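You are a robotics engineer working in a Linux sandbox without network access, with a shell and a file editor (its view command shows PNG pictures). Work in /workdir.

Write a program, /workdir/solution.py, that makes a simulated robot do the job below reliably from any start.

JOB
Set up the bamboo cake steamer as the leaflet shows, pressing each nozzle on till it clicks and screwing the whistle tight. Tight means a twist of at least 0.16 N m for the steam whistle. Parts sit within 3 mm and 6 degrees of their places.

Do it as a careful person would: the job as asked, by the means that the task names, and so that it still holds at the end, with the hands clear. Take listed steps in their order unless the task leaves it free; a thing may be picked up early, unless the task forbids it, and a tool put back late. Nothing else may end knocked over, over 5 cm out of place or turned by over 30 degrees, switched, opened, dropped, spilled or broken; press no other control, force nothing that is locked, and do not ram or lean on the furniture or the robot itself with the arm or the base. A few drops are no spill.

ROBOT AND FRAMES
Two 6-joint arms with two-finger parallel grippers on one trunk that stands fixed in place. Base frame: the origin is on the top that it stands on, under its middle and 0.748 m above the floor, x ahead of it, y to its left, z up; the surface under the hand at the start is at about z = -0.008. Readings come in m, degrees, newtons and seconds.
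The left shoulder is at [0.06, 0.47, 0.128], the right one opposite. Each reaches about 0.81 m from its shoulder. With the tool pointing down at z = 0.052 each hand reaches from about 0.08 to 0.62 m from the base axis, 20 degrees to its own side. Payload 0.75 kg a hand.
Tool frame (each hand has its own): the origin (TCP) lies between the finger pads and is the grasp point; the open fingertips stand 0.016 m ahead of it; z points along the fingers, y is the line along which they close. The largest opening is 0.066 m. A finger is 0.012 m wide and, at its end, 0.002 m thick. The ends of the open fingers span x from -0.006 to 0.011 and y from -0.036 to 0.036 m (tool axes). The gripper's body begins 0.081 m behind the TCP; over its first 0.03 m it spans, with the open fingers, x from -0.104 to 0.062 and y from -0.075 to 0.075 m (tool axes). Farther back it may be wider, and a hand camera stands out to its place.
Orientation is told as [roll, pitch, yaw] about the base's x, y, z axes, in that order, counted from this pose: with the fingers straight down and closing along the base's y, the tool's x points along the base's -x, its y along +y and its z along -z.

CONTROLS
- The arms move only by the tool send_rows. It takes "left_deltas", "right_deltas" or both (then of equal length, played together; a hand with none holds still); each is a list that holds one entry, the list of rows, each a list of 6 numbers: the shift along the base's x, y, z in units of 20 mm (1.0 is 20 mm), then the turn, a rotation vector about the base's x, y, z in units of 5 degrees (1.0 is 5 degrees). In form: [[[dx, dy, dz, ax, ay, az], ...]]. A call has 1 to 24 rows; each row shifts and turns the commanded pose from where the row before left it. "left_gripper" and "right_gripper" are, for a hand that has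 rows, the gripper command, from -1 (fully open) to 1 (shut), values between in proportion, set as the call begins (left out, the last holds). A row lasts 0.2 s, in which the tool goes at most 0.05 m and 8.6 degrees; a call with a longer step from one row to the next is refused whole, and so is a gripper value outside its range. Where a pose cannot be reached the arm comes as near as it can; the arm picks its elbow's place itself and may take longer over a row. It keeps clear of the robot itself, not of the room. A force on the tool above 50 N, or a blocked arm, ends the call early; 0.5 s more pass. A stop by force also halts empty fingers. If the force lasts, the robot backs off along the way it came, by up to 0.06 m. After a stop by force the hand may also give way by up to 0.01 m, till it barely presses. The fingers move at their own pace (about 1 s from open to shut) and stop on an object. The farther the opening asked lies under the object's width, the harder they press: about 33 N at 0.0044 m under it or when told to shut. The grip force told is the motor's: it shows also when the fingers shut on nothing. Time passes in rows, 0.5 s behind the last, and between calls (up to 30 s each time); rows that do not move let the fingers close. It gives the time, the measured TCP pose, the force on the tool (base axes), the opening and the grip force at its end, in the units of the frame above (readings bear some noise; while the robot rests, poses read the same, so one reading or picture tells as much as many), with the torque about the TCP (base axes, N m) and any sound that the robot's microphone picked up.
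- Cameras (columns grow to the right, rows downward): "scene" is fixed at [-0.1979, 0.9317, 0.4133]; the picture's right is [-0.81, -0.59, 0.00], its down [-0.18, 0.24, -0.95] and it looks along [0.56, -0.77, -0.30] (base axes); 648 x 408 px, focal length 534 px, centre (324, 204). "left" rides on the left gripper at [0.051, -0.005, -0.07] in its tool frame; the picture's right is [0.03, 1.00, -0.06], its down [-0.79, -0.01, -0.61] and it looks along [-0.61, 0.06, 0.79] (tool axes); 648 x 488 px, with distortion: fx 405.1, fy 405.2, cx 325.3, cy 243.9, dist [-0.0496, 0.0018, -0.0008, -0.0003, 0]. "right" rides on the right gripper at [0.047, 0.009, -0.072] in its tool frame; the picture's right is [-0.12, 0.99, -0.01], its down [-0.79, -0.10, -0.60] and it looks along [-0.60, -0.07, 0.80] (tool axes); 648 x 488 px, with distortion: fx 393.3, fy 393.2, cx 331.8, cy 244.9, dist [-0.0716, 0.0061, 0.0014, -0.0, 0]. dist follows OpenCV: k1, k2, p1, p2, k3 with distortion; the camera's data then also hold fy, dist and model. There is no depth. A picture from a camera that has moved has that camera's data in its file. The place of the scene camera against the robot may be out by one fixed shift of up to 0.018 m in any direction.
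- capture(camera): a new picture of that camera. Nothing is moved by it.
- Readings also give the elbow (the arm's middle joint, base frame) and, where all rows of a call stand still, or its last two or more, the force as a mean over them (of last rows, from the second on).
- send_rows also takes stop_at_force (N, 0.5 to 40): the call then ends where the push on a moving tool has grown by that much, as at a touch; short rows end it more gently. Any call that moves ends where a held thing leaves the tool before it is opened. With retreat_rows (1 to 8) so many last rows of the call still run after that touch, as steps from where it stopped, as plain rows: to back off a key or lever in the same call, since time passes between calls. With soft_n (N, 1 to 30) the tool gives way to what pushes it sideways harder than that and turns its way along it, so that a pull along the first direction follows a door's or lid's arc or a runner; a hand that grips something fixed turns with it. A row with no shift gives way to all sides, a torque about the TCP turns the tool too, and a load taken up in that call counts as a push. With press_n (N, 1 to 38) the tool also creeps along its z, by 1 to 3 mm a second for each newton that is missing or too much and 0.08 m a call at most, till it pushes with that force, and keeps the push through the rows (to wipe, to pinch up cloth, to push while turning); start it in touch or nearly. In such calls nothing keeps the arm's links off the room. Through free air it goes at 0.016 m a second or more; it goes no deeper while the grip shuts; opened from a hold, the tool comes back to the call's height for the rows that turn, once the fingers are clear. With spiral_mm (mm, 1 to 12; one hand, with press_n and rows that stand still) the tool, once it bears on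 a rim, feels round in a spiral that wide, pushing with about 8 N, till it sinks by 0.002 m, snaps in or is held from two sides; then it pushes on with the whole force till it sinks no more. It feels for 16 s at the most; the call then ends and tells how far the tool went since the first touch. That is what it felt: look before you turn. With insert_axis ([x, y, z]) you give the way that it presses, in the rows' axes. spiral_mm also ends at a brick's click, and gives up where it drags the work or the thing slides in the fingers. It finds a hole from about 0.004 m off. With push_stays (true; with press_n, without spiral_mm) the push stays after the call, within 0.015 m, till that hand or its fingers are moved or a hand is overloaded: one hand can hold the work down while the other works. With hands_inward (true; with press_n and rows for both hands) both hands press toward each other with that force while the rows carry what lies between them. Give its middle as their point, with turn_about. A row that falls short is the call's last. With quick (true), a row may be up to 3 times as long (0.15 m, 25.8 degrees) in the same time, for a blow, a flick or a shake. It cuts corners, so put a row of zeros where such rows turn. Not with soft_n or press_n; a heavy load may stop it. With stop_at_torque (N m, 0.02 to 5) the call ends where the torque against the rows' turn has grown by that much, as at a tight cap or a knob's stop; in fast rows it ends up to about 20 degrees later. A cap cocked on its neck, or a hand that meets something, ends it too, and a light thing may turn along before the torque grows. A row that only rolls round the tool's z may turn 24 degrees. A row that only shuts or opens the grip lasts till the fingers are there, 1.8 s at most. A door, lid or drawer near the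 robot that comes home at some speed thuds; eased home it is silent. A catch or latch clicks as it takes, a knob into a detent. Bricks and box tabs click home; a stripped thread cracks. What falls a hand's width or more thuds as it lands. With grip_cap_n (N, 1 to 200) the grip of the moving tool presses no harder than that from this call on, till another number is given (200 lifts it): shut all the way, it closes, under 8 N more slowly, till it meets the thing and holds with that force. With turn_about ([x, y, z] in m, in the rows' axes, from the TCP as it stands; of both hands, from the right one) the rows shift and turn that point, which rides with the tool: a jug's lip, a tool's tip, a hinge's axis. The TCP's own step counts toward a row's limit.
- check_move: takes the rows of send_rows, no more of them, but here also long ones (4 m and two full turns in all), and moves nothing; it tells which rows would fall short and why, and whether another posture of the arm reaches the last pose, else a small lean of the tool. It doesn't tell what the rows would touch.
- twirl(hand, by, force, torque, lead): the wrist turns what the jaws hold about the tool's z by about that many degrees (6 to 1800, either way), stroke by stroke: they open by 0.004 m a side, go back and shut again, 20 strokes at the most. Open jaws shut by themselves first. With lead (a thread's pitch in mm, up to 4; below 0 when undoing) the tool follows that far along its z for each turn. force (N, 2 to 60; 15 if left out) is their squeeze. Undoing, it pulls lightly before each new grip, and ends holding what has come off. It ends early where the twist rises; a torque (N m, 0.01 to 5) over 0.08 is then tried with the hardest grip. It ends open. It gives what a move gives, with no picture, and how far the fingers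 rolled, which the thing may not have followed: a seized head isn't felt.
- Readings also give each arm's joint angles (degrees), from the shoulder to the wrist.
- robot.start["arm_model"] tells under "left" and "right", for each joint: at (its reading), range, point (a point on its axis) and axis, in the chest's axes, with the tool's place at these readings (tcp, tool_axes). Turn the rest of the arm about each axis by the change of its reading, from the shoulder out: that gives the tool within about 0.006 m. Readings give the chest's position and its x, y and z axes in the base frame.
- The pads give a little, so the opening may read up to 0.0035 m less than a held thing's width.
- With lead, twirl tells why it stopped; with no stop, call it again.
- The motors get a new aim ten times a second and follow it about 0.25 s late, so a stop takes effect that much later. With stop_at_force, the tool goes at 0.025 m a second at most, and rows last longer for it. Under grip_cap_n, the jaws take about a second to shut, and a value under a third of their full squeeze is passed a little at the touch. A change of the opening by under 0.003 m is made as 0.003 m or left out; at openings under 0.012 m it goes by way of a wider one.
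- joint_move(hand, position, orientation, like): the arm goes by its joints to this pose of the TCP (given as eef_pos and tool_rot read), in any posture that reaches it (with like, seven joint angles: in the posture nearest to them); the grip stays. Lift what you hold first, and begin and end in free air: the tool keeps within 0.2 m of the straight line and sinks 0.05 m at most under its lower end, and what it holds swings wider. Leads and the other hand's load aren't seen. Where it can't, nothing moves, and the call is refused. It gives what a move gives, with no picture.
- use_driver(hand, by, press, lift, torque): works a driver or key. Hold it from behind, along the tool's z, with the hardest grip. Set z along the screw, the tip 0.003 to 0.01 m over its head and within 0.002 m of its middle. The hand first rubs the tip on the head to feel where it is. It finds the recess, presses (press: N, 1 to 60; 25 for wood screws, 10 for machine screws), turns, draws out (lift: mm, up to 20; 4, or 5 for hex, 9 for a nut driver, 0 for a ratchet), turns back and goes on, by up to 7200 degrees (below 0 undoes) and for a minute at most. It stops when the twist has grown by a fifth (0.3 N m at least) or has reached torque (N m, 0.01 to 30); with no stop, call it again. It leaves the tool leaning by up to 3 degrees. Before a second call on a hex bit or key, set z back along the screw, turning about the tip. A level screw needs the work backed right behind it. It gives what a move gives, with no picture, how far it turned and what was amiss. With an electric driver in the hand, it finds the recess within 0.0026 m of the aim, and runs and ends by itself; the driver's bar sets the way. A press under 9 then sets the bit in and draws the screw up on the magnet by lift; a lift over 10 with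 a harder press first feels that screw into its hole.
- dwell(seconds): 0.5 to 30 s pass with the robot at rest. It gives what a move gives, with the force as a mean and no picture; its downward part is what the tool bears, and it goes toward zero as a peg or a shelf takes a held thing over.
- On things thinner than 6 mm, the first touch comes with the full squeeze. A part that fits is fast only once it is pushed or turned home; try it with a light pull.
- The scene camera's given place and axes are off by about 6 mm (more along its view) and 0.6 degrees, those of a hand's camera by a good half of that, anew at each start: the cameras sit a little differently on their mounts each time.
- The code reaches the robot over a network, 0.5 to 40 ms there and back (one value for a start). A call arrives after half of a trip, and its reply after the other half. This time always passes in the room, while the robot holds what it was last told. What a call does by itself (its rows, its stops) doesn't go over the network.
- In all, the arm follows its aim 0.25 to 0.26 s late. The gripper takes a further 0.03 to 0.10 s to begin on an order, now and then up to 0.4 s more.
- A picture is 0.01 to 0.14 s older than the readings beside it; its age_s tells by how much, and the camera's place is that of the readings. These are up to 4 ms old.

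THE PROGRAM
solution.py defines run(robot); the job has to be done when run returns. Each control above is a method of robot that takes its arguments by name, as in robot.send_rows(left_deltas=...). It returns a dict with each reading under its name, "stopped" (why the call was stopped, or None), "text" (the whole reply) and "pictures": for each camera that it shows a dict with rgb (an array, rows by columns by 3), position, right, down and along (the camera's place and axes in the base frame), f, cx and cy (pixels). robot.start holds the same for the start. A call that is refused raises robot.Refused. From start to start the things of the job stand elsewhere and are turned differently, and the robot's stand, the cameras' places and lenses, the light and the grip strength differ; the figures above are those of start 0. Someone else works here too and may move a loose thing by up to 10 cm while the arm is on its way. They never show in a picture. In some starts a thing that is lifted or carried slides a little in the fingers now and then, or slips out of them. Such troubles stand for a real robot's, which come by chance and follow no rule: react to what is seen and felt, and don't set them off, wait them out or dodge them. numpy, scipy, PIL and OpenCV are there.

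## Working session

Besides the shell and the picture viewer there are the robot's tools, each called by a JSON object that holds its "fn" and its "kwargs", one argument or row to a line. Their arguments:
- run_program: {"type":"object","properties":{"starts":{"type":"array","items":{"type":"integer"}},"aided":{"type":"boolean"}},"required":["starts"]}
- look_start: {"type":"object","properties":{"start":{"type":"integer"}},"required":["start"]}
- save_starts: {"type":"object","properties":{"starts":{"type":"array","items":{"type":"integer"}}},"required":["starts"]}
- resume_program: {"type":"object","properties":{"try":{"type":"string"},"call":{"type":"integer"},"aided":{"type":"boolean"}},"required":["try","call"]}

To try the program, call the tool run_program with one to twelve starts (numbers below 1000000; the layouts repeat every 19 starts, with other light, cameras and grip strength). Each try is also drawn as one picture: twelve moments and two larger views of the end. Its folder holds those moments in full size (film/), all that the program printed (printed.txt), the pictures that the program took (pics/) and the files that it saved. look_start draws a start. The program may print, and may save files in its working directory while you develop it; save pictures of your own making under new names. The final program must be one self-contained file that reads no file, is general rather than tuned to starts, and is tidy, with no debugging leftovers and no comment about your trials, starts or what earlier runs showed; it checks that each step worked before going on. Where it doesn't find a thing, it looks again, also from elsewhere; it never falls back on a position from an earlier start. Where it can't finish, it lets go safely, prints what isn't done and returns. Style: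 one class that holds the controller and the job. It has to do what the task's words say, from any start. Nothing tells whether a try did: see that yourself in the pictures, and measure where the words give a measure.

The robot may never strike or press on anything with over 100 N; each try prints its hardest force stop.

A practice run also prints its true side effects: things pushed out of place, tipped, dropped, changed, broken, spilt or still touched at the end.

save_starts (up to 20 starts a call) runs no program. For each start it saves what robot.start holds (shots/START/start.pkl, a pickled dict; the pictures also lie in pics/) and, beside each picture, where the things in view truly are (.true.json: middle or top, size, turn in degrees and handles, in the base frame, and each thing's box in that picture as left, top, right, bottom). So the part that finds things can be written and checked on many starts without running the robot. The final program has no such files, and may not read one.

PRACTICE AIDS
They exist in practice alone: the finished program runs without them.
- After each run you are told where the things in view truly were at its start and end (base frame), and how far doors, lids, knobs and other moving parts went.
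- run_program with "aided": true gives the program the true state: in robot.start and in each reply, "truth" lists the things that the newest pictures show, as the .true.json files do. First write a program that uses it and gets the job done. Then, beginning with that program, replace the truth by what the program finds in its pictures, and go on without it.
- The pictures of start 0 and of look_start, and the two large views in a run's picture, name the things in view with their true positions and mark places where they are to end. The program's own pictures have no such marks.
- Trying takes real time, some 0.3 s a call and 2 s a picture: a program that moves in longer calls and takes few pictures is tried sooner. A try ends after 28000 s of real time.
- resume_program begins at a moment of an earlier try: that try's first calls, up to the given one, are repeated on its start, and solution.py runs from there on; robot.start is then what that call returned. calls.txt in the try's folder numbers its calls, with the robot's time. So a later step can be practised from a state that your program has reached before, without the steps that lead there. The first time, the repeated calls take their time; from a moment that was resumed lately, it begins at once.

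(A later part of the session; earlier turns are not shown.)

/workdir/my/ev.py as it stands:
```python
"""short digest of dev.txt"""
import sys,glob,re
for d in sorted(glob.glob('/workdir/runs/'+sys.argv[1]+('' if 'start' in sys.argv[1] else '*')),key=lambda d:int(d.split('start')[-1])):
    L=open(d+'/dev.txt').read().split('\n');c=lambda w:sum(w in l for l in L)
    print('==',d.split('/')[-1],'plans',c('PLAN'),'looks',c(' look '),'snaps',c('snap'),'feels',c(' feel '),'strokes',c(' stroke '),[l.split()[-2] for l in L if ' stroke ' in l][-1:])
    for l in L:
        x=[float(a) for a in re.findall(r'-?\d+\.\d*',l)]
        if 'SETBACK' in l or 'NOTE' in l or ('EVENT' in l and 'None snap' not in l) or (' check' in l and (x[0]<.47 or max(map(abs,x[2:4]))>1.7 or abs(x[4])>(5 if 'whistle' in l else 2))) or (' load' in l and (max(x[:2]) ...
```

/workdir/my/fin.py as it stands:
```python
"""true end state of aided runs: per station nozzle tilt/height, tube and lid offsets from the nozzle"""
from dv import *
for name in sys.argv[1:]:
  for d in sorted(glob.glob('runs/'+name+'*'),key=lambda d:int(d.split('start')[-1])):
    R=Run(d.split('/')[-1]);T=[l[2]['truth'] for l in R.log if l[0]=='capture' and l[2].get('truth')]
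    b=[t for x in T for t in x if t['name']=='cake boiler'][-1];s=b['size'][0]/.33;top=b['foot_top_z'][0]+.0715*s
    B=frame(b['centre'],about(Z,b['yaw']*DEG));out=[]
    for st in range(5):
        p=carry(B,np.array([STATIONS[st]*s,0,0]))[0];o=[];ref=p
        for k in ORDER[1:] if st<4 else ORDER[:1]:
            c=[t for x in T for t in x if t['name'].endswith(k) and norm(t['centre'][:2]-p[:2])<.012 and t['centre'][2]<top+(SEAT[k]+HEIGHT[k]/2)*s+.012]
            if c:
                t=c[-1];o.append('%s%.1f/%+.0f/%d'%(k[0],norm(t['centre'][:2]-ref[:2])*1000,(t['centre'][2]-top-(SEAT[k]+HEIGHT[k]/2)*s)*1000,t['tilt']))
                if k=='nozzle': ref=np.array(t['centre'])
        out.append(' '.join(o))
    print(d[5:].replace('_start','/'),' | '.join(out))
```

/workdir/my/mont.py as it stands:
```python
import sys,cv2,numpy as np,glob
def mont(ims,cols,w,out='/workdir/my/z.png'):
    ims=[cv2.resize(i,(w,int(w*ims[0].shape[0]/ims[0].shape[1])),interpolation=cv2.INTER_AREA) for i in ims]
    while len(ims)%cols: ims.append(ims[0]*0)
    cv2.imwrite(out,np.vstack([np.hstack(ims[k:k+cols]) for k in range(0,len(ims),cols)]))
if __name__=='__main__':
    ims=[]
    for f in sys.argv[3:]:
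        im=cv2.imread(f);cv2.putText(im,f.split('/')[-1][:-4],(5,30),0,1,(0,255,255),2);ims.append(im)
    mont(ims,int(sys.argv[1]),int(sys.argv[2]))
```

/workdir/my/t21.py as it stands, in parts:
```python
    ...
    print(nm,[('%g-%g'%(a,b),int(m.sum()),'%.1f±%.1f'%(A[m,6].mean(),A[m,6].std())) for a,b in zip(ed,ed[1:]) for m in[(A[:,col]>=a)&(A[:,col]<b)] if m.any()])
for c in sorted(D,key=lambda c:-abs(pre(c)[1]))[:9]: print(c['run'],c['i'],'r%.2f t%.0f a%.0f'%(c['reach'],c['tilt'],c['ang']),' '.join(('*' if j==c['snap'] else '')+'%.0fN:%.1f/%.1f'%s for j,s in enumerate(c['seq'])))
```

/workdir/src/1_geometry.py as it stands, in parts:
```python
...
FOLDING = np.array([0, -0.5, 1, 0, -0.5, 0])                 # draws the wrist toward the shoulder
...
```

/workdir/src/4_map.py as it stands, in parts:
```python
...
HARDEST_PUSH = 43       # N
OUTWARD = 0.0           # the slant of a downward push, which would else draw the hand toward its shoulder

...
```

{"fn": "resume_program", "kwargs": {
  "try": "032_start119",
  "call": 290
}}

```text
start 119: the program ran to its end; ended at 434 s after 29 calls; force stops 0; side effects: putu nozzle is still touched; picture: runs/033_start119/film.png
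truly, at the start (base frame, m): cake boiler middle [0.316, 0.061, 0.045], turned -93.0 degrees; bamboo tube middle [0.389, 0.303, 0.034], turned 35.0 degrees; tube strainer middle [0.402, -0.006, 0.022], turned 103.0 degrees; tube lid middle [0.198, 0.062, 0.014], turned 176.0 degrees; bamboo tube middle [0.388, -0.277, 0.034], turned 126.0 degrees; tube strainer middle [0.42, 0.063, 0.022], turned 128.0 degrees; tube lid middle [0.248, -0.344, 0.014], turned 41.0 degrees; bamboo tube middle [0.315, -0.291, 0.034], turned 86.0 degrees; tube strainer middle [0.183, 0.366, 0.022], turned 151.0 degrees; tube lid middle [0.418, -0.21, 0.014], turned 16.0 degrees; bamboo tube middle [0.265, 0.54, 0.034], turned -137.0 degrees; tube strainer middle [0.421, 0.181, 0.022], turned 47.0 degrees; steam nozzle middle [0.21, 0.218, 0.012], turned 95.0 degrees; steam nozzle middle [0.227, -0.195, 0.012], turned -70.0 degrees; steam nozzle middle [0.535, -0.15, 0.012], turned -25.0 degrees; steam nozzle middle [0.271, -0.436, 0.012], turned -109.0 degrees
truly, at the end (base frame, m): cake boiler middle [0.316, 0.059, 0.045], turned -93.0 degrees; bamboo tube middle [0.389, 0.303, 0.034], turned 35.0 degrees; tube strainer middle [0.402, -0.006, 0.022], turned 103.0 degrees; tube lid middle [0.198, 0.062, 0.014], turned 176.0 degrees; bamboo tube middle [0.388, -0.277, 0.034], turned 126.0 degrees; tube strainer middle [0.42, 0.063, 0.022], turned 128.0 degrees; tube lid middle [0.248, -0.344, 0.014], turned 41.0 degrees; bamboo tube middle [0.315, -0.291, 0.034], turned 86.0 degrees; tube strainer middle [0.183, 0.366, 0.022], turned 151.0 degrees; bamboo tube middle [0.265, 0.54, 0.034], turned -137.0 degrees; tube strainer middle [0.421, 0.181, 0.022], turned 47.0 degrees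; steam nozzle middle [0.21, 0.218, 0.012], turned 95.0 degrees; steam nozzle middle [0.314, 0.049, 0.115], turned -70.0 degrees; steam nozzle middle [0.535, -0.15, 0.012], turned -25.0 degrees; steam nozzle middle [0.312, -0.015, 0.085], turned -56.0 degrees; steam whistle middle [0.309, -0.076, 0.109], turned -135.0 degrees
         ~~~~^^^
  File "solution.py", line 1943, in main
    J.bring(h,shifted(J.seat(kind,st),entry*UP),skip=J.stacks[st],easy_tilt=22);J.sounds=''
    ~~~~~~~^^^^^^^^^^^^^^^^^^^^^^^^^^^^^^^^^^^^^^^^^^^^^^^^^^^^^^^^^^^^^^^^^^^^
  File "solution.py", line 1570, in bring
    raise Setback("the %s can't be put there as it is held" % self.held[hand].kind)
<run_path>.Setback: the nozzle can't be put there as it is held

calls 319 MB 155 cpu 1
```

```bash
cd /workdir; sed -i 's/^for c in sorted(D,key=lambda c:-abs(pre(c)\[1\]))\[:9\]/for c in (D if len(D)<16 else sorted(D,key=lambda c:-abs(pre(c)[1]))[:6])/' my/t21.py; python my/t21.py 033 | tail -n +6; grep -v "look r" runs/033*/dev.txt | cut -c1-100
```

```text
033_119 304 r0.58 t11 a1 11N:0.1/-0.1 14N:0.1/-0.2 22N:0.6/-1.4 *27N:-1.4/-6.6 36N:-1.3/-6.7
[290] OUTWARD 0.3
[293]  load m0.74 0.74 [-0.   0.1 -0.  -0.   0.   0. ] w 28.6/29.5 tilt 9
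[303]  lower -1.5 F [-2.1, -2.2, 4.8]
[307]  EVENT None snap
[316] OUTWARD 0.15
[317]  EVENT None pop
[319]  load m0.73 0.73 [ 1.   0.  -0.6  0.  -6.3  0. ] w 28.0/29.5 tilt 10
[319] SETBACK the nozzle can't be put there as it is held
```

```bash
cd /workdir; python my/dv.py t 033 292 308 l | cut -c1-130
```

```text
292 bring r [320.   46.4 121.8] y62 F [1 2 0] T 0.04 w28.6 33 lead [ 0.2 -0.5 -0.3 -0.1 -0.3  0.6] 
293 capture
294 insert r [320.1  46.6 110.4] y62 F [4 9 0] T -0.01 w28.6 33 lead [-0.  -2.7 -0.6 -0.2 -0.   0.5] 
295 insert/settle r [321.1  45.9 106. ] y62 F [4 9 1] T 0.0 w28.6 32 lead [-0.  -2.5 -0.5 -0.1 -0.1  0.6] 
296 insert/settle r [322.2  45.7 103.4] y62 F [-2 -3 -2] T 0.01 w28.6 32 lead [ 0.1 -1.2 -1.3 -0.2  0.4  0.6] 
297 insert/settle r [322.3  45.9 106.6] y62 F [-3 -6 -4] T 0.01 w28.6 33 lead [ 0.2 -0.9 -1.3 -0.2  0.4  0.4] 
298 insert/settle r [322.6  46.6 105.1] y62 F [3 4 1] T 0.01 w28.6 33 lead [ 0.3 -0.8 -1.6 -0.2  0.8  0.3] 
299 insert/lower r [321.6  46.8  99.3] y62 F [-1  1  6] T -0.01 w28.6 32 lead [ 0.3 -0.4 -0.7 -0.2  0.4  0.4] 
300 insert/lower r [321.5  46.8  99.3] y62 F [-1  1  6] T 0.0 w28.6 32 lead [ 0.3  0.  -1.2 -0.2  0.6  0.5] 
301 insert/lower r [321.5  46.8  99.2] y62 F [-2 -4  5] T 0.02 w28.6 33 lead [ 0.3  0.4 -1.2 -0.3  0.5  0.6] 
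302 insert/lower r [322.4  48.7  96.9] y62 F [ 3  1 15] T 0.03 w28.6 33 lead [ 0.3  0.6 -0.6 -0.3  0.4  0.7] 
303 lower/bear r [322.5  48.6  96.9] y62 F [-2 -2  5] T -0.02 w28.3 32 lead [ 0.3 -0.4 -1.3 -0.2  0.7  0.7] 
304 press/bear r [322.4  48.7  96.8] y62 F [ 1  1 11] T 0.01 w28.3 32 lead [ 0.3  0.7 -1.1 -0.3  0.8  0.7] 
305 press/bear r [322.4  48.8  96.7] y62 F [-3 -7 14] T 0.04 w28.3 32 lead [ 0.2  1.7 -0.4 -0.2  0.6  0.7] 
306 press/bear r [322.6  49.3  95.5] y62 F [-2 -1 22] T 0.01 w28.3 33 lead [ 0.2  2.8  0.4 -0.4  0.3  0.7] 
307 press/bear r [321.4  47.6  90.3] y62 F [ 0  0 27] T 0.08 w28.3 32 lead [ 0.1  4.1  0.2 -0.6  0.6  0.6] {'heard': 'snap'}
308 press/bear r [321.4  47.7  90.2] y62 F [-3 -8 36] T 0.08 w28.3 32 lead [ 0.1  4.7  0.5 -0.5  0.3  0.5] 
```

```bash
cd /workdir; sed -i 's/^OUTWARD = 0.0 /OUTWARD = 0.2 /' src/4_map.py; python my/mk.py my/m9.py
```

```text
(no output)
```

{"fn": "run_program", "kwargs": {
  "starts": [119,122,123,124,125,126],
  "aided": true
}}

```text
start 119: the program ran to its end; ended at 924 s after 640 calls; force stops 0; side effects: none; picture: runs/034_start119/film.png
truly, at the start (base frame, m): cake boiler middle [0.316, 0.061, 0.045], turned -93.0 degrees; bamboo tube middle [0.389, 0.303, 0.034], turned 35.0 degrees; tube strainer middle [0.402, -0.006, 0.022], turned 103.0 degrees; tube lid middle [0.198, 0.062, 0.014], turned 176.0 degrees; bamboo tube middle [0.388, -0.277, 0.034], turned 126.0 degrees; tube strainer middle [0.42, 0.063, 0.022], turned 128.0 degrees; tube lid middle [0.248, -0.344, 0.014], turned 41.0 degrees; bamboo tube middle [0.315, -0.291, 0.034], turned 86.0 degrees; tube strainer middle [0.183, 0.366, 0.022], turned 151.0 degrees; tube lid middle [0.418, -0.21,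 0.014], turned 16.0 degrees; bamboo tube middle [0.265, 0.54, 0.034], turned -137.0 degrees; tube strainer middle [0.421, 0.181, 0.022], turned 47.0 degrees; steam nozzle middle [0.21, 0.218, 0.012], turned 95.0 degrees; steam nozzle middle [0.227, -0.195, 0.012], turned -70.0 degrees; steam nozzle middle [0.535, -0.15, 0.012], turned -25.0 degrees; steam nozzle middle [0.271, -0.436, 0.012], turned -109.0 degrees
truly, at the end (base frame, m): cake boiler middle [0.316, 0.061, 0.045], turned -93.0 degrees; bamboo tube middle [0.32, 0.117, 0.119], turned 13.0 degrees; tube lid middle [0.32, 0.116, 0.16], turned -82.0 degrees; bamboo tube middle [0.316, 0.053, 0.119], turned 166.0 degrees; tube lid middle [0.313, -0.013, 0.16], turned 72.0 degrees; bamboo tube middle [0.313, -0.013, 0.119], turned 111.0 degrees; tube lid middle [0.316, 0.052, 0.16], turned 47.0 degrees; bamboo tube middle [0.322, 0.182, 0.119], turned 159.0 degrees; tube lid middle [0.323, 0.183, 0.16], turned -68.0 degrees; steam nozzle middle [0.322, 0.183, 0.085], turned 92.0 degrees; steam nozzle middle [0.316, 0.052, 0.085], turned -64.0 degrees; steam nozzle middle [0.319, 0.118, 0.085], turned 34.0 degrees; steam nozzle middle [0.313, -0.013, 0.085], turned -56.0 degrees; steam whistle middle [0.31, -0.074, 0.109], turned -158.0 degrees
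the whistle is tightened to 0.52 N m
the steamer is set up
calls 640 MB 243 cpu 127

start 122: the program ran to its end; ended at 958 s after 650 calls; force stops 0; side effects: none; picture: runs/034_start122/film.png
truly, at the start (base frame, m): cake boiler middle [0.394, 0.003, 0.039], turned -89.0 degrees; bamboo tube middle [0.36, 0.238, 0.027], turned 29.0 degrees; tube strainer middle [0.155, 0.104, 0.014], turned -103.0 degrees; tube lid middle [0.179, -0.082, 0.006], turned -149.0 degrees; bamboo tube middle [0.566, 0.527, 0.027], turned 40.0 degrees; tube strainer middle [0.056, -0.09, 0.014], turned 112.0 degrees; tube lid middle [0.543, -0.337, 0.006], turned 25.0 degrees; bamboo tube middle [0.462, 0.394, 0.027], turned 115.0 degrees; tube strainer middle [0.199, 0.322, 0.014], turned 155.0 degrees; tube lid middle [0.22, 0.035, 0.006], turned 116.0 degrees; bamboo tube middle [0.429, 0.283, 0.027], turned -83.0 degrees; tube strainer middle [0.198, -0.332, 0.014], turned 179.0 degrees; tube lid middle [0.285, -0.313, 0.006], turned -31.0 degrees; steam nozzle middle [0.372, 0.385, 0.004], turned -108.0 degrees; steam nozzle middle [0.658, 0.374, 0.004], turned -113.0 degrees; steam nozzle middle [0.593, 0.38, 0.004], turned 3.0 degrees
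truly, at the end (base frame, m): cake boiler middle [0.394, 0.003, 0.039], turned -89.0 degrees; bamboo tube middle [0.395, -0.076, 0.117], turned -13.0 degrees; tube lid middle [0.394, 0.061, 0.16], turned -120.0 degrees; bamboo tube middle [0.394, 0.131, 0.117], turned -14.0 degrees; tube lid middle [0.395, -0.076, 0.16], turned 51.0 degrees; bamboo tube middle [0.394, 0.062, 0.117], turned 78.0 degrees; tube lid middle [0.394, 0.131, 0.16], turned 142.0 degrees; bamboo tube middle [0.395, -0.007, 0.117], turned -109.0 degrees; tube lid middle [0.395, -0.006, 0.16], turned -45.0 degrees; steam nozzle middle [0.393, 0.131, 0.081], turned -139.0 degrees; steam nozzle middle [0.394, 0.062, 0.081], turned -144.0 degrees; steam nozzle middle [0.394, -0.007, 0.081], turned -38.0 degrees; steam nozzle middle [0.395, -0.076, 0.081], turned -69.0 degrees; steam whistle middle [0.396, -0.14, 0.106], turned 76.0 degrees
the whistle is tightened to 0.62 N m
trying again: the nozzle isn't where it was
the steamer is set up
calls 650 MB 235 cpu 100

start 123: the program ran to its end; ended at 940 s after 669 calls; force stops 0; side effects: none; picture: runs/034_start123/film.png
truly, at the start (base frame, m): cake boiler middle [0.315, 0.056, 0.036], turned -76.0 degrees; bamboo tube middle [0.354, 0.35, 0.025], turned 82.0 degrees; tube strainer middle [0.13, 0.144, 0.012], turned 31.0 degrees; tube lid middle [0.214, 0.435, 0.004], turned -137.0 degrees; bamboo tube middle [0.424, -0.22, 0.025], turned -116.0 degrees; tube strainer middle [0.095, 0.18, 0.012], turned -139.0 degrees; tube lid middle [0.333, -0.3, 0.004], turned -171.0 degrees; bamboo tube middle [0.489, 0.349, 0.025], turned 45.0 degrees; tube strainer middle [0.262, -0.146, 0.012], turned 91.0 degrees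; tube lid middle [0.173, 0.585, 0.004], turned -26.0 degrees; bamboo tube middle [0.226, -0.336, 0.025], turned 74.0 degrees; tube strainer middle [0.42, 0.045, 0.012], turned 128.0 degrees; tube lid middle [0.431, -0.147, 0.004], turned -104.0 degrees; steam nozzle middle [0.344, -0.408, 0.002], turned 56.0 degrees; steam nozzle middle [0.424, 0.469, 0.002], turned -61.0 degrees; steam nozzle middle [0.177, -0.242, 0.002], turned 0.0 degrees
truly, at the end (base frame, m): cake boiler middle [0.316, 0.056, 0.036], turned -76.0 degrees; bamboo tube middle [0.286, 0.176, 0.112], turned 51.0 degrees; tube lid middle [0.301, 0.111, 0.153], turned 161.0 degrees; bamboo tube middle [0.318, 0.046, 0.111], turned -87.0 degrees; tube lid middle [0.333, -0.019, 0.153], turned -146.0 degrees; bamboo tube middle [0.302, 0.111, 0.111], turned 84.0 degrees; tube lid middle [0.286, 0.176, 0.153], turned -157.0 degrees; bamboo tube middle [0.333, -0.018, 0.111], turned 92.0 degrees; tube lid middle [0.319, 0.046, 0.153], turned -101.0 degrees; steam nozzle middle [0.334, -0.018, 0.077], turned 105.0 degrees; steam nozzle middle [0.286, 0.176, 0.077], turned -114.0 degrees; steam nozzle middle [0.318, 0.047, 0.077], turned -1.0 degrees; steam nozzle middle [0.302, 0.112, 0.077], turned -130.0 degrees; steam whistle middle [0.349, -0.078, 0.101], turned -30.0 degrees
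the whistle is tightened to 0.53 N m
trying again: the nozzle isn't where it was
the steamer is set up
calls 669 MB 230 cpu 117

start 124: the program ran to its end; ended at 1069 s after 714 calls; force stops 0; side effects: none; picture: runs/034_start124/film.png
truly, at the start (base frame, m): cake boiler middle [0.37, 0.128, 0.045], turned -87.0 degrees; bamboo tube middle [0.434, 0.413, 0.033], turned -164.0 degrees; tube strainer middle [0.386, -0.096, 0.02], turned -79.0 degrees; tube lid middle [0.255, 0.535, 0.012], turned 145.0 degrees; bamboo tube middle [0.145, -0.157, 0.033], turned 60.0 degrees; tube strainer middle [0.244, -0.155, 0.02], turned -165.0 degrees; tube lid middle [0.364, 0.365, 0.012], turned -9.0 degrees; bamboo tube middle [0.358, 0.595, 0.033], turned -29.0 degrees; tube strainer middle [0.573, -0.131, 0.02], turned 120.0 degrees; tube lid middle [0.433, -0.228, 0.012], turned -68.0 degrees; bamboo tube middle [0.182, 0.31, 0.033], turned 21.0 degrees; tube strainer middle [0.461, 0.209, 0.02], turned -21.0 degrees; tube lid middle [0.531, -0.321, 0.012], turned 27.0 degrees; steam nozzle middle [0.234, 0.146, 0.01], turned -83.0 degrees; steam nozzle middle [0.446, -0.086, 0.01], turned -92.0 degrees; steam nozzle middle [0.348, -0.354, 0.01], turned 71.0 degrees
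truly, at the end (base frame, m): cake boiler middle [0.37, 0.128, 0.045], turned -87.0 degrees; bamboo tube middle [0.368, 0.187, 0.122], turned 171.0 degrees; tube lid middle [0.365, 0.256, 0.164], turned 88.0 degrees; bamboo tube middle [0.375, 0.05, 0.122], turned 91.0 degrees; tube lid middle [0.369, 0.188, 0.164], turned -112.0 degrees; bamboo tube middle [0.365, 0.256, 0.122], turned -90.0 degrees; tube lid middle [0.372, 0.118, 0.164], turned -2.0 degrees; bamboo tube middle [0.371, 0.119, 0.122], turned 30.0 degrees; tube lid middle [0.375, 0.05, 0.165], turned 70.0 degrees; steam nozzle middle [0.368, 0.187, 0.086], turned -45.0 degrees; steam nozzle middle [0.371, 0.119, 0.086], turned 43.0 degrees; steam nozzle middle [0.374, 0.051, 0.087], turned 142.0 degrees; steam nozzle middle [0.364, 0.256, 0.086], turned 117.0 degrees; steam whistle middle [0.377, -0.012, 0.111], turned 30.0 degrees
the whistle is tightened to 0.46 N m
trying again: the nozzle isn't where it was
the steamer is set up
calls 714 MB 243 cpu 149

start 125: the program ran to its end; ended at 949 s after 684 calls; force stops 1, the hardest at 50 N; side effects: none; picture: runs/034_start125/film.png
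truly, at the start (base frame, m): cake boiler middle [0.331, 0.066, 0.035], turned -112.0 degrees; bamboo tube middle [0.111, 0.157, 0.025], turned -3.0 degrees; tube strainer middle [0.19, -0.148, 0.013], turned -155.0 degrees; tube lid middle [0.26, 0.173, 0.006], turned 137.0 degrees; bamboo tube middle [0.427, -0.004, 0.025], turned 2.0 degrees; tube strainer middle [0.437, -0.277, 0.013], turned 145.0 degrees; tube lid middle [0.329, 0.521, 0.006], turned 104.0 degrees; bamboo tube middle [0.574, 0.328, 0.025], turned 64.0 degrees; tube strainer middle [0.26, -0.144, 0.013], turned -104.0 degrees; bamboo tube middle [0.485, 0.43, 0.025], turned -154.0 degrees; tube strainer middle [0.365, 0.319, 0.013], turned 62.0 degrees; tube lid middle [0.358, -0.124, 0.006], turned -97.0 degrees; steam nozzle middle [0.167, 0.054, 0.003], turned -168.0 degrees; steam nozzle middle [0.469, 0.328, 0.003], turned 132.0 degrees; steam nozzle middle [0.204, -0.264, 0.003], turned -147.0 degrees; steam nozzle middle [0.277, 0.362, 0.003], turned 2.0 degrees
truly, at the end (base frame, m): cake boiler middle [0.332, 0.067, 0.035], turned -112.0 degrees; bamboo tube middle [0.329, 0.06, 0.106], turned 25.0 degrees; tube lid middle [0.352, 0.117, 0.145], turned -80.0 degrees; bamboo tube middle [0.305, 0.002, 0.106], turned 16.0 degrees; tube lid middle [0.375, 0.175, 0.145], turned 52.0 degrees; bamboo tube middle [0.353, 0.117, 0.106], turned 32.0 degrees; tube lid middle [0.305, 0.002, 0.145], turned 132.0 degrees; bamboo tube middle [0.375, 0.175, 0.106], turned 170.0 degrees; tube lid middle [0.329, 0.06, 0.145], turned -114.0 degrees; steam nozzle middle [0.329, 0.059, 0.074], turned -144.0 degrees; steam nozzle middle [0.352, 0.117, 0.074], turned 101.0 degrees; steam nozzle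 middle [0.305, 0.001, 0.074], turned -140.0 degrees; steam nozzle middle [0.375, 0.175, 0.074], turned -15.0 degrees; steam whistle middle [0.284, -0.053, 0.097], turned 138.0 degrees
the whistle is tightened to 0.46 N m
the steamer is set up
calls 684 MB 236 cpu 133

start 126: the program ran to its end; ended at 892 s after 629 calls; force stops 0; side effects: none; picture: runs/034_start126/film.png
truly, at the start (base frame, m): cake boiler middle [0.342, -0.024, 0.043], turned -100.0 degrees; bamboo tube middle [0.365, -0.33, 0.031], turned 153.0 degrees; tube lid middle [0.549, -0.34, 0.01], turned -57.0 degrees; bamboo tube middle [0.194, 0.012, 0.031], turned 105.0 degrees; tube strainer middle [0.19, 0.286, 0.018], turned -122.0 degrees; tube lid middle [0.038, -0.312, 0.01], turned -10.0 degrees; bamboo tube middle [0.287, -0.25, 0.031], turned -103.0 degrees; tube strainer middle [0.461, 0.064, 0.018], turned -44.0 degrees; tube lid middle [0.419, 0.507, 0.01], turned -101.0 degrees; bamboo tube middle [0.471, 0.22, 0.031], turned 2.0 degrees; tube strainer middle [0.145, 0.083, 0.018], turned -93.0 degrees; tube lid middle [0.409, -0.23, 0.01], turned 86.0 degrees; steam nozzle middle [0.353, 0.367, 0.007], turned 98.0 degrees; steam nozzle middle [0.134, -0.104, 0.007], turned -114.0 degrees; steam nozzle middle [0.578, 0.311, 0.007], turned 91.0 degrees; steam nozzle middle [0.283, -0.364, 0.007], turned 145.0 degrees
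truly, at the end (base frame, m): cake boiler middle [0.342, -0.024, 0.043], turned -100.0 degrees; bamboo tube middle [0.328, -0.102, 0.123], turned 178.0 degrees; tube lid middle [0.328, -0.103, 0.166], turned 65.0 degrees; bamboo tube middle [0.352, 0.036, 0.123], turned 121.0 degrees; tube lid middle [0.34, -0.033, 0.166], turned -180.0 degrees; bamboo tube middle [0.34, -0.033, 0.123], turned -88.0 degrees; tube lid middle [0.365, 0.105, 0.166], turned -161.0 degrees; bamboo tube middle [0.365, 0.105, 0.123], turned -20.0 degrees; tube lid middle [0.352, 0.036, 0.166], turned 58.0 degrees; steam nozzle middle [0.365, 0.105, 0.086], turned 63.0 degrees; steam nozzle middle [0.34, -0.033, 0.086], turned -133.0 degrees; steam nozzle middle [0.352, 0.036, 0.086], turned 50.0 degrees; steam nozzle middle [0.328, -0.102, 0.086], turned 171.0 degrees; steam whistle middle [0.316, -0.166, 0.112], turned -106.0 degrees
the whistle is tightened to 0.41 N m
the steamer is set up
calls 629 MB 229 cpu 124
```

```bash
cd /workdir; python my/ev.py 034 | cut -c1-130; python my/t21.py 034; python my/fin.py 034
```

```text
== 034_start119 plans 20 looks 66 snaps 4 feels 4 strokes 5 ['240']
[507] check strainer ok m0.82 q0.82 [ 0.5 -1.9 -0. -0. 0.2 -0. ]
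== 034_start122 plans 20 looks 66 snaps 4 feels 5 strokes 5 ['240']
[301] SETBACK the nozzle isn't where it was
== 034_start123 plans 20 looks 65 snaps 4 feels 1 strokes 6 ['240']
[372] SETBACK the nozzle isn't where it was
[599] load m0.70 0.69 [ 1.5 -0.1 4.8 0. -1.1 -0. ] w 14.2/15.4 tilt 15
== 034_start124 plans 24 looks 78 snaps 4 feels 2 strokes 5 ['240']
[365] SETBACK the nozzle isn't where it was
[633] load m0.58 0.76 [ 0.8 -0.1 4.3 0. -0.3 -0. ] w 14.5/15.8 tilt 0
== 034_start125 plans 20 looks 66 snaps 4 feels 1 strokes 6 ['240']
[324] EVENT stopped in row 3 (right hand): the force on the tool passed its limit at 50 N (the readings are from after the stop); 
[326] SETBACK the right arm was stopped: stopped in row 3 (right hand): the force on the tool passed its limit at 50 N (the readin
== 034_start126 plans 20 looks 66 snaps 4 feels 0 strokes 4 ['240']
24 no snap 0
force before snap [ 1.1 18.3 23.8 25.2 29.8 37.3] drift [-1.6 -0.5 -0.1  0.   0.2  1.   1.9] final [-1.8 -1.6 -0.6 -0.   0.   0.2  0.3]
reach [('0-0.4', 2, '-0.7±0.3'), ('0.4-0.45', 5, '-0.1±0.2'), ('0.45-0.5', 6, '-0.2±0.6'), ('0.5-0.55', 7, '-0.3±0.6'), ('0.55-0.7', 4, '-0.7±0.7')]
tilt [('-60--3', 1, '-0.0±0.0'), ('-3-3', 17, '-0.2±0.4'), ('3-12', 4, '-0.9±0.9'), ('12-20', 1, '0.0±0.0'), ('20-60', 1, '-1.0±0.0')]
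ang [('0-15', 21, '-0.4±0.6'), ('15-40', 3, '0.0±0.1')]
034_119 339 r0.45 t0 a5 10N:0.1/0.1 15N:1.2/-0.9 22N:1.6/-1.3 27N:1.9/-2.9 *34N:-0.5/-8.0 34N:-0.4/-8.0
034_124 270 r0.61 t20 a9 1N:-0.2/-2.4 16N:-0.5/-2.9 18N:-2.0/-4.8 26N:-2.0/-5.1 34N:-2.0/-6.2 37N:-1.6/-7.4 *38N:-1.1/-8.8 37N:-1.0/-9.1
034_119 370 r0.40 t0 a3 11N:0.1/-1.4 19N:0.5/-2.8 21N:1.0/-3.3 30N:1.0/-4.3 *32N:-0.0/-10.1 35N:-0.0/-10.1
034_124 388 r0.42 t0 a19 13N:0.1/-0.6 17N:0.1/-1.1 23N:0.7/-2.3 *25N:-0.0/-7.7 32N:0.1/-8.9
034_125 400 r0.49 t0 a0 12N:-0.4/-1.5 18N:-0.2/-2.7 24N:0.6/-4.1 *26N:0.2/-9.6 34N:0.3/-9.6
034_124 323 r0.48 t1 a1 11N:-0.1/-0.7 17N:-0.3/-1.5 25N:0.6/-3.1 *27N:-1.5/-9.2 28N:-1.4/-9.2
034/119 n0.6/+0/0 t1.0/-0/0 s2.2/+1/0 l1.0/-0/0 | n0.1/+0/0 t1.4/-0/0 s2.0/+1/0 l2.2/-0/0 | n0.5/+0/0 t1.0/-0/0 s1.4/+1/0 l0.0/-0/0 | n1.0/+0/0 t0.0/-0/0 s1.0/+1/0 l0.0/-0/0 | w1.1/-1/0
034/122 n1.5/+1/0 t1.0/+1/0 s1.4/+1/0 l1.0/+1/0 | n1.3/+1/0 t0.0/+1/0 s1.4/+1/0 l1.0/+1/0 | n0.8/+1/0 t1.0/+1/0 s1.0/+1/0 l1.4/+1/0 | t0.9/+1/0 s1.0/+1/0 l0.9/+1/0 | 
034/123 n0.8/+1/0 t0.0/+1/0 s1.0/+1/0 l0.0/+0/0 | n0.1/+1/0 t1.0/+0/0 s1.0/+1/0 l1.4/+0/0 | n0.4/+1/0 t1.0/+0/0 s1.0/+1/0 l1.4/+0/0 | n0.7/+1/0 t1.0/+0/0 s2.2/+1/0 l1.4/+0/0 | 
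034/124 n0.8/-0/0 t1.0/-0/0 s0.0/-0/0 l1.0/-1/0 | n1.1/-0/0 t0.0/-0/0 s1.0/-0/0 l1.4/-1/0 | n0.5/-0/0 t0.0/-0/0 s1.4/-0/0 l1.4/-1/0 | n0.4/+1/0 t1.4/-0/0 s1.0/-0/0 l1.4/+0/0 | w0.7/-1/0
034/125 n1.1/+1/0 t0.0/+0/0 s1.4/+1/0 l0.0/-0/0 | n0.6/+1/0 t1.0/+0/0 s1.0/+1/0 l0.0/-0/0 | n0.3/+1/0 t1.0/+0/0 s1.0/+1/0 l1.0/-0/0 | n0.4/+1/0 t1.0/+0/0 s1.0/+1/0 l1.0/-0/0 | w0.5/+0/0
034/126 n0.4/+0/0 t0.0/+0/0 s1.0/+0/0 l0.0/-1/0 | n0.6/+0/0 t0.0/+0/0 s1.0/+0/0 l0.0/-1/0 | n0.5/+0/0 t0.0/+0/0 s0.0/+0/0 l0.0/-1/0 | n0.6/+0/0 t0.0/+0/0 s1.4/+0/0 l1.0/-1/0 | w1.1/-0/0
```

```bash
cd /workdir; python my/dv.py t 034_start125 316 329 l | cut -c1-150; python my/dv.py t 034_start124 264 270 l | cut -c1-150
```

```text
316 insert/lower r [302.7   2.9  86.3] y63 F [ 0 -1  1] T 0.01 w27.3 32 lead [ 0.2 -1.1 -0.1 -0.   0.1 -0.1] 
317 insert/lower r [302.9   3.9  85.5] y63 F [1 3 4] T 0.01 w27.3 32 lead [ 0.2 -0.7  0.1 -0.1  0.1 -0.1] 
318 insert/lower r [303.    3.9  85.5] y63 F [0 0 4] T 0.01 w27.3 32 lead [ 0.2 -0.3  0.3 -0.1 -0.2 -0.3] 
319 insert/lower r [302.8   3.6  83.1] y63 F [ 0  1 10] T 0.03 w27.3 33 lead [ 0.1 -0.   0.4 -0.1 -0.3 -0.3] 
320 lower/bear r [302.7   3.5  83.1] y63 F [-1  0  6] T -0.03 w27.3 33 lead [ 0.  -0.5  0.2  0.  -0.2 -0.4] 
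321 press/bear r [302.8   3.5  82.7] y63 F [ 0 -1  9] T 0.0 w27.3 32 lead [ 0.1  0.3  0.4 -0.  -0.2 -0.4] 
322 press/bear r [302.8   3.5  81.5] y63 F [-1 -3 17] T 0.0 w27.3 33 lead [ 0.1  1.5  0.8 -0.1 -0.2 -0.3] 
323 press/bear r [302.7   3.6  80.6] y63 F [-2 -2 24] T 0.0 w27.3 33 lead [ 0.1  2.6  1.1 -0.1 -0.2 -0.3] 
324 press/bear r [302.8   3.4  77. ] y63 F [2 4 7] T 0.0 w27.3 32 lead [ 0.1  3.4  1.4 -0.  -0.1 -0.3] {'stopped': 'stopped in row 3 (right hand): the
325 bear/regain_aims l [302.4 518.5 247.4] y6 F [0 0 0] T 0.0 w66.0 0 lead [ 0.  -0.6 -0.3  0.  -0.1  0. ] 
326 bear/regain_aims r [302.8   3.4  77.1] y63 F [0 1 5] T 0.01 w27.3 33 lead [ 0.  -1.5 -0.3 -0.  -0.1  0. ] 
327 withdraw/set_grip r [306.8   1.9  77.2] y62 F [2 1 1] T -0.01 w38.1 0 lead [ 0.4 -1.6 -0.   0.2 -0.2  0. ] 
328 fit/withdraw r [295.2 -12.9 143. ] y62 F [3 7 1] T -0.01 w38.1 0 lead [ 0.  -2.7 -0.   0.1  0.2 -0.1] 
329 capture
264 fit/insert r [377.4  49.8 111.7] y68 F [5 8 0] T 0.0 w29.0 31 lead [-0.3 -2.6 -0.6  0.1 -0.3 -0.3] 
265 insert/settle r [378.2  49.7 105.5] y68 F [4 6 1] T 0.0 w29.0 31 lead [-0.3 -2.  -0.8  0.1  0.  -0.1] 
266 insert/settle r [379.   49.4 105.1] y68 F [ 0 -1 -1] T -0.03 w29.0 30 lead [-0.2 -1.3 -1.4 -0.   0.2  0.2] 
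267 insert/settle r [379.7  50.3 107.5] y68 F [-4 -4 -3] T 0.0 w29.0 30 lead [-0.1 -1.2 -1.4 -0.1  0.3  0.2] 
268 insert/lower r [379.6  50.6 102. ] y68 F [4 6 8] T 0.02 w29.0 31 lead [-0.  -0.7 -0.8 -0.1  0.4 -0.1] 
269 lower/bear r [379.5  50.5 102. ] y68 F [1 2 3] T -0.01 w29.0 31 lead [-0.  -1.  -1.2 -0.   0.6 -0. ] 
270 press/bear r [379.   50.5  99.6] y68 F [2 4 1] T -0.03 w29.0 31 lead [-0.1  0.4 -1.4 -0.3  1.4  0.1] 
```

{"fn": "run_program", "kwargs": {
  "starts": [127,128,129,130,131,132],
  "aided": true
}}

```text
start 127: the program ran to its end; ended at 935 s after 663 calls; force stops 0; side effects: none; picture: runs/035_start127/film.png
truly, at the start (base frame, m): cake boiler middle [0.389, -0.004, 0.047], turned -89.0 degrees; bamboo tube middle [0.381, 0.224, 0.035], turned -136.0 degrees; tube strainer middle [0.554, -0.42, 0.022], turned 23.0 degrees; tube lid middle [0.485, 0.174, 0.015], turned 94.0 degrees; bamboo tube middle [0.537, -0.323, 0.035], turned -123.0 degrees; tube strainer middle [0.207, 0.047, 0.022], turned 119.0 degrees; bamboo tube middle [0.21, 0.389, 0.035], turned 56.0 degrees; tube strainer middle [0.299, -0.161, 0.022], turned 155.0 degrees; tube lid middle [0.436, -0.271, 0.015], turned -159.0 degrees; bamboo tube middle [0.373, -0.525, 0.035], turned -75.0 degrees; tube strainer middle [0.371, 0.385, 0.022], turned 147.0 degrees; tube lid middle [0.303, 0.253, 0.015], turned -176.0 degrees; steam nozzle middle [0.502, -0.247, 0.012], turned 4.0 degrees; steam nozzle middle [0.642, 0.353, 0.012], turned -68.0 degrees; steam nozzle middle [0.508, -0.116, 0.012], turned 64.0 degrees; steam nozzle middle [0.354, -0.273, 0.012], turned -73.0 degrees
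truly, at the end (base frame, m): cake boiler middle [0.391, -0.004, 0.047], turned -89.0 degrees; bamboo tube middle [0.39, 0.055, 0.124], turned -153.0 degrees; tube lid middle [0.391, -0.013, 0.167], turned 178.0 degrees; bamboo tube middle [0.391, -0.013, 0.124], turned -88.0 degrees; tube lid middle [0.39, 0.124, 0.167], turned 70.0 degrees; bamboo tube middle [0.389, 0.124, 0.124], turned 23.0 degrees; tube lid middle [0.392, -0.08, 0.167], turned -139.0 degrees; bamboo tube middle [0.392, -0.081, 0.124], turned -16.0 degrees; tube lid middle [0.391, 0.055, 0.167], turned 176.0 degrees; steam nozzle middle [0.392, -0.082, 0.089], turned 83.0 degrees; steam nozzle middle [0.389, 0.124, 0.089], turned -54.0 degrees; steam nozzle middle [0.391, -0.013, 0.089], turned 85.0 degrees; steam nozzle middle [0.39, 0.055, 0.089], turned 110.0 degrees; steam whistle middle [0.393, -0.145, 0.114], turned -138.0 degrees
the whistle is tightened to 0.53 N m
trying again: the nozzle slipped out of the fingers
trying again: the nozzle isn't where it was
trying again: the nozzle slipped out of the fingers
the steamer is set up
calls 663 MB 240 cpu 126

start 128: the program ran to its end; ended at 987 s after 667 calls; force stops 0; side effects: none; picture: runs/035_start128/film.png
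truly, at the start (base frame, m): cake boiler middle [0.184, 0.156, 0.034], turned 11.0 degrees; bamboo tube middle [0.313, -0.382, 0.024], turned 112.0 degrees; tube strainer middle [0.247, -0.093, 0.011], turned 55.0 degrees; tube lid middle [0.266, 0.575, 0.004], turned -127.0 degrees; bamboo tube middle [0.43, 0.479, 0.024], turned -175.0 degrees; tube strainer middle [-0.009, -0.327, 0.011], turned 161.0 degrees; tube lid middle [0.201, -0.412, 0.004], turned -164.0 degrees; bamboo tube middle [0.378, 0.376, 0.024], turned 63.0 degrees; tube strainer middle [0.371, -0.305, 0.011], turned -107.0 degrees; tube lid middle [0.125, -0.217, 0.004], turned 7.0 degrees; bamboo tube middle [0.324, 0.453, 0.024], turned 2.0 degrees; tube lid middle [0.126, -0.082, 0.004], turned -116.0 degrees; steam nozzle middle [-0.087, -0.055, 0.002], turned 54.0 degrees; steam nozzle middle [0.328, 0.3, 0.002], turned 67.0 degrees; steam whistle middle [0.264, 0.405, 0.002], turned -88.0 degrees; leaflet middle [0.464, 0.055, 0.121], turned -94.0 degrees
truly, at the end (base frame, m): cake boiler middle [0.184, 0.156, 0.034], turned 11.0 degrees; bamboo tube middle [0.067, 0.134, 0.107], turned -163.0 degrees; tube lid middle [0.257, 0.169, 0.147], turned 152.0 degrees; bamboo tube middle [0.257, 0.169, 0.107], turned 129.0 degrees; tube lid middle [0.068, 0.134, 0.147], turned 130.0 degrees; bamboo tube middle [0.13, 0.146, 0.107], turned 22.0 degrees; tube lid middle [0.13, 0.146, 0.147], turned 166.0 degrees; bamboo tube middle [0.194, 0.157, 0.107], turned -50.0 degrees; tube lid middle [0.194, 0.157, 0.147], turned -102.0 degrees; steam nozzle middle [0.256, 0.169, 0.074], turned -41.0 degrees; steam nozzle middle [0.066, 0.133, 0.074], turned -176.0 degrees; steam nozzle middle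 [0.13, 0.145, 0.074], turned 171.0 degrees; steam nozzle middle [0.193, 0.157, 0.074], turned -137.0 degrees; steam whistle middle [0.314, 0.18, 0.097], turned -139.0 degrees
the whistle is tightened to 0.42 N m
trying again: the nozzle isn't where it was
the steamer is set up
calls 667 MB 230 cpu 127

start 129: the program ran to its end; ended at 936 s after 659 calls; force stops 0; side effects: none; picture: runs/035_start129/film.png
truly, at the start (base frame, m): cake boiler middle [0.238, 0.068, 0.041], turned -12.0 degrees; bamboo tube middle [0.417, 0.375, 0.031], turned -86.0 degrees; tube strainer middle [0.147, -0.17, 0.019], turned 36.0 degrees; tube lid middle [0.683, -0.094, 0.011], turned 96.0 degrees; bamboo tube middle [0.352, -0.171, 0.031], turned 170.0 degrees; tube strainer middle [0.392, -0.094, 0.019], turned -169.0 degrees; tube lid middle [0.228, 0.318, 0.011], turned -132.0 degrees; bamboo tube middle [0.258, 0.397, 0.031], turned -86.0 degrees; tube strainer middle [0.427, 0.532, 0.019], turned -155.0 degrees; tube lid middle [0.25, 0.565, 0.011], turned 66.0 degrees; bamboo tube middle [0.327, 0.45, 0.031], turned -157.0 degrees; tube strainer middle [0.58, -0.299, 0.019], turned 180.0 degrees; tube lid middle [0.348, 0.292, 0.011], turned -107.0 degrees; steam nozzle middle [0.41, -0.221, 0.009], turned 65.0 degrees; steam nozzle middle [0.298, -0.071, 0.009], turned -27.0 degrees; steam nozzle middle [0.31, -0.401, 0.009], turned 134.0 degrees
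truly, at the end (base frame, m): cake boiler middle [0.238, 0.067, 0.041], turned -12.0 degrees; bamboo tube middle [0.247, 0.065, 0.114], turned -93.0 degrees; tube lid middle [0.309, 0.053, 0.154], turned 118.0 degrees; bamboo tube middle [0.309, 0.052, 0.114], turned -171.0 degrees; tube lid middle [0.183, 0.078, 0.154], turned -164.0 degrees; bamboo tube middle [0.183, 0.079, 0.114], turned -138.0 degrees; tube lid middle [0.12, 0.092, 0.154], turned -46.0 degrees; bamboo tube middle [0.121, 0.092, 0.114], turned 125.0 degrees; tube lid middle [0.246, 0.065, 0.154], turned -145.0 degrees; steam nozzle middle [0.247, 0.065, 0.081], turned 143.0 degrees; steam nozzle middle [0.121, 0.093, 0.081], turned -76.0 degrees; steam nozzle middle [0.184, 0.079, 0.081], turned -4.0 degrees; steam nozzle middle [0.309, 0.052, 0.081], turned 175.0 degrees; steam whistle middle [0.367, 0.039, 0.104], turned 149.0 degrees
the whistle is tightened to 0.66 N m
the steamer is set up
calls 659 MB 232 cpu 122

start 130: the program ran to its end; ended at 859 s after 593 calls; force stops 0; side effects: none; picture: runs/035_start130/film.png
truly, at the start (base frame, m): cake boiler middle [0.397, 0.043, 0.041], turned 88.0 degrees; bamboo tube middle [0.264, -0.335, 0.031], turned -107.0 degrees; tube strainer middle [0.373, 0.465, 0.019], turned 82.0 degrees; tube lid middle [0.251, 0.118, 0.012], turned 109.0 degrees; bamboo tube middle [0.558, 0.292, 0.031], turned 62.0 degrees; tube strainer middle [0.5, 0.39, 0.019], turned -112.0 degrees; tube lid middle [0.217, -0.204, 0.012], turned 135.0 degrees; bamboo tube middle [0.271, -0.118, 0.031], turned 179.0 degrees; tube strainer middle [0.145, 0.149, 0.019], turned -152.0 degrees; tube lid middle [0.31, -0.427, 0.012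], turned 150.0 degrees; bamboo tube middle [0.411, 0.346, 0.031], turned -166.0 degrees; tube strainer middle [0.302, 0.239, 0.019], turned 29.0 degrees; tube lid middle [0.554, -0.335, 0.012], turned -20.0 degrees; steam nozzle middle [0.423, -0.231, 0.01], turned 125.0 degrees; steam nozzle middle [0.13, -0.096, 0.01], turned 169.0 degrees; steam nozzle middle [0.207, 0.017, 0.01], turned 63.0 degrees
truly, at the end (base frame, m): cake boiler middle [0.398, 0.043, 0.041], turned 88.0 degrees; bamboo tube middle [0.395, -0.073, 0.111], turned -92.0 degrees; tube lid middle [0.401, 0.113, 0.15], turned 124.0 degrees; bamboo tube middle [0.399, 0.051, 0.111], turned 36.0 degrees; tube lid middle [0.399, 0.052, 0.15], turned 94.0 degrees; bamboo tube middle [0.397, -0.011, 0.111], turned 176.0 degrees; tube lid middle [0.395, -0.073, 0.15], turned -172.0 degrees; bamboo tube middle [0.4, 0.113, 0.111], turned 170.0 degrees; tube lid middle [0.397, -0.011, 0.15], turned 9.0 degrees; steam nozzle middle [0.394, -0.073, 0.079], turned 138.0 degrees; steam nozzle middle [0.396, -0.011, 0.079], turned 142.0 degrees; steam nozzle middle [0.398, 0.051, 0.079], turned 86.0 degrees; steam nozzle middle [0.4, 0.113, 0.079], turned -18.0 degrees; steam whistle middle [0.402, 0.17, 0.102], turned -27.0 degrees
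the whistle is tightened to 0.43 N m
the steamer is set up
calls 593 MB 229 cpu 108

start 131: the program ran to its end; ended at 1069 s after 742 calls; force stops 0; side effects: none; picture: runs/035_start131/film.png
truly, at the start (base frame, m): cake boiler middle [0.315, -0.144, 0.04], turned 17.0 degrees; bamboo tube middle [0.463, -0.249, 0.03], turned -167.0 degrees; tube strainer middle [0.212, 0.095, 0.018], turned -175.0 degrees; tube lid middle [0.611, -0.352, 0.01], turned -129.0 degrees; bamboo tube middle [0.336, 0.222, 0.03], turned 0.0 degrees; bamboo tube middle [0.461, 0.245, 0.03], turned 5.0 degrees; tube strainer middle [0.245, 0.365, 0.018], turned 55.0 degrees; tube lid middle [0.426, -0.434, 0.01], turned -38.0 degrees; bamboo tube middle [0.133, -0.324, 0.03], turned -124.0 degrees; tube strainer middle [0.269, 0.06, 0.018], turned 107.0 degrees; tube lid middle [0.39, 0.057, 0.01], turned 118.0 degrees; steam nozzle middle [0.208, -0.286, 0.008], turned 16.0 degrees; steam nozzle middle [0.368, -0.289, 0.008], turned -109.0 degrees; steam nozzle middle [0.304, -0.337, 0.008], turned -66.0 degrees; steam nozzle middle [0.369, -0.474, 0.008], turned -154.0 degrees; steam whistle middle [0.194, -0.393, 0.008], turned 84.0 degrees
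truly, at the end (base frame, m): cake boiler middle [0.315, -0.143, 0.04], turned 18.0 degrees; bamboo tube middle [0.264, -0.159, 0.112], turned -137.0 degrees; tube lid middle [0.264, -0.159, 0.151], turned 55.0 degrees; bamboo tube middle [0.324, -0.139, 0.112], turned -12.0 degrees; tube lid middle [0.382, -0.121, 0.151], turned -22.0 degrees; bamboo tube middle [0.383, -0.121, 0.112], turned -37.0 degrees; tube lid middle [0.204, -0.177, 0.151], turned 21.0 degrees; bamboo tube middle [0.203, -0.178, 0.112], turned -132.0 degrees; tube lid middle [0.323, -0.14, 0.151], turned 111.0 degrees; steam nozzle middle [0.384, -0.121, 0.079], turned -12.0 degrees; steam nozzle middle [0.323, -0.14, 0.079], turned -91.0 degrees; steam nozzle middle [0.263, -0.159, 0.079], turned -37.0 degrees; steam nozzle middle [0.203, -0.178, 0.079], turned -58.0 degrees; steam whistle middle [0.439, -0.103, 0.102], turned 159.0 degrees
the whistle is tightened to 0.56 N m
trying again: the nozzle isn't where it was
the steamer is set up
calls 742 MB 244 cpu 140

start 132: the program ran to its end; ended at 869 s after 632 calls; force stops 0; side effects: none; picture: runs/035_start132/film.png
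truly, at the start (base frame, m): cake boiler middle [0.382, -0.032, 0.041], turned -93.0 degrees; bamboo tube middle [0.453, 0.451, 0.03], turned -65.0 degrees; tube strainer middle [0.215, -0.445, 0.017], turned 122.0 degrees; tube lid middle [0.335, -0.27, 0.009], turned 177.0 degrees; bamboo tube middle [0.282, 0.16, 0.03], turned 29.0 degrees; tube strainer middle [0.126, 0.222, 0.017], turned 96.0 degrees; tube lid middle [0.22, 0.037, 0.009], turned 86.0 degrees; bamboo tube middle [0.483, -0.165, 0.03], turned 65.0 degrees; tube strainer middle [0.212, -0.2, 0.017], turned -54.0 degrees; tube lid middle [0.273, 0.331, 0.009], turned -129.0 degrees; bamboo tube middle [0.427, -0.353, 0.03], turned -6.0 degrees; tube strainer middle [0.208, -0.257, 0.017], turned 84.0 degrees; tube lid middle [0.518, -0.293, 0.009], turned -145.0 degrees; steam nozzle middle [0.231, 0.117, 0.007], turned 148.0 degrees; steam nozzle middle [0.288, -0.396, 0.007], turned -79.0 degrees; steam nozzle middle [0.437, 0.187, 0.007], turned 66.0 degrees
truly, at the end (base frame, m): cake boiler middle [0.383, -0.031, 0.041], turned -93.0 degrees; bamboo tube middle [0.391, 0.095, 0.118], turned -111.0 degrees; tube lid middle [0.382, -0.04, 0.16], turned -162.0 degrees; bamboo tube middle [0.386, 0.027, 0.118], turned 31.0 degrees; tube lid middle [0.386, 0.026, 0.16], turned 106.0 degrees; bamboo tube middle [0.383, -0.04, 0.118], turned 83.0 degrees; tube lid middle [0.391, 0.094, 0.16], turned -143.0 degrees; bamboo tube middle [0.378, -0.107, 0.118], turned 24.0 degrees; tube lid middle [0.378, -0.107, 0.16], turned -114.0 degrees; steam nozzle middle [0.382, -0.04, 0.082], turned 125.0 degrees; steam nozzle middle [0.378, -0.108, 0.082], turned -51.0 degrees; steam nozzle middle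 [0.386, 0.027, 0.082], turned 83.0 degrees; steam nozzle middle [0.39, 0.095, 0.082], turned -150.0 degrees; steam whistle middle [0.374, -0.171, 0.107], turned -1.0 degrees
the whistle is tightened to 0.54 N m
the steamer is set up
calls 632 MB 230 cpu 105
```

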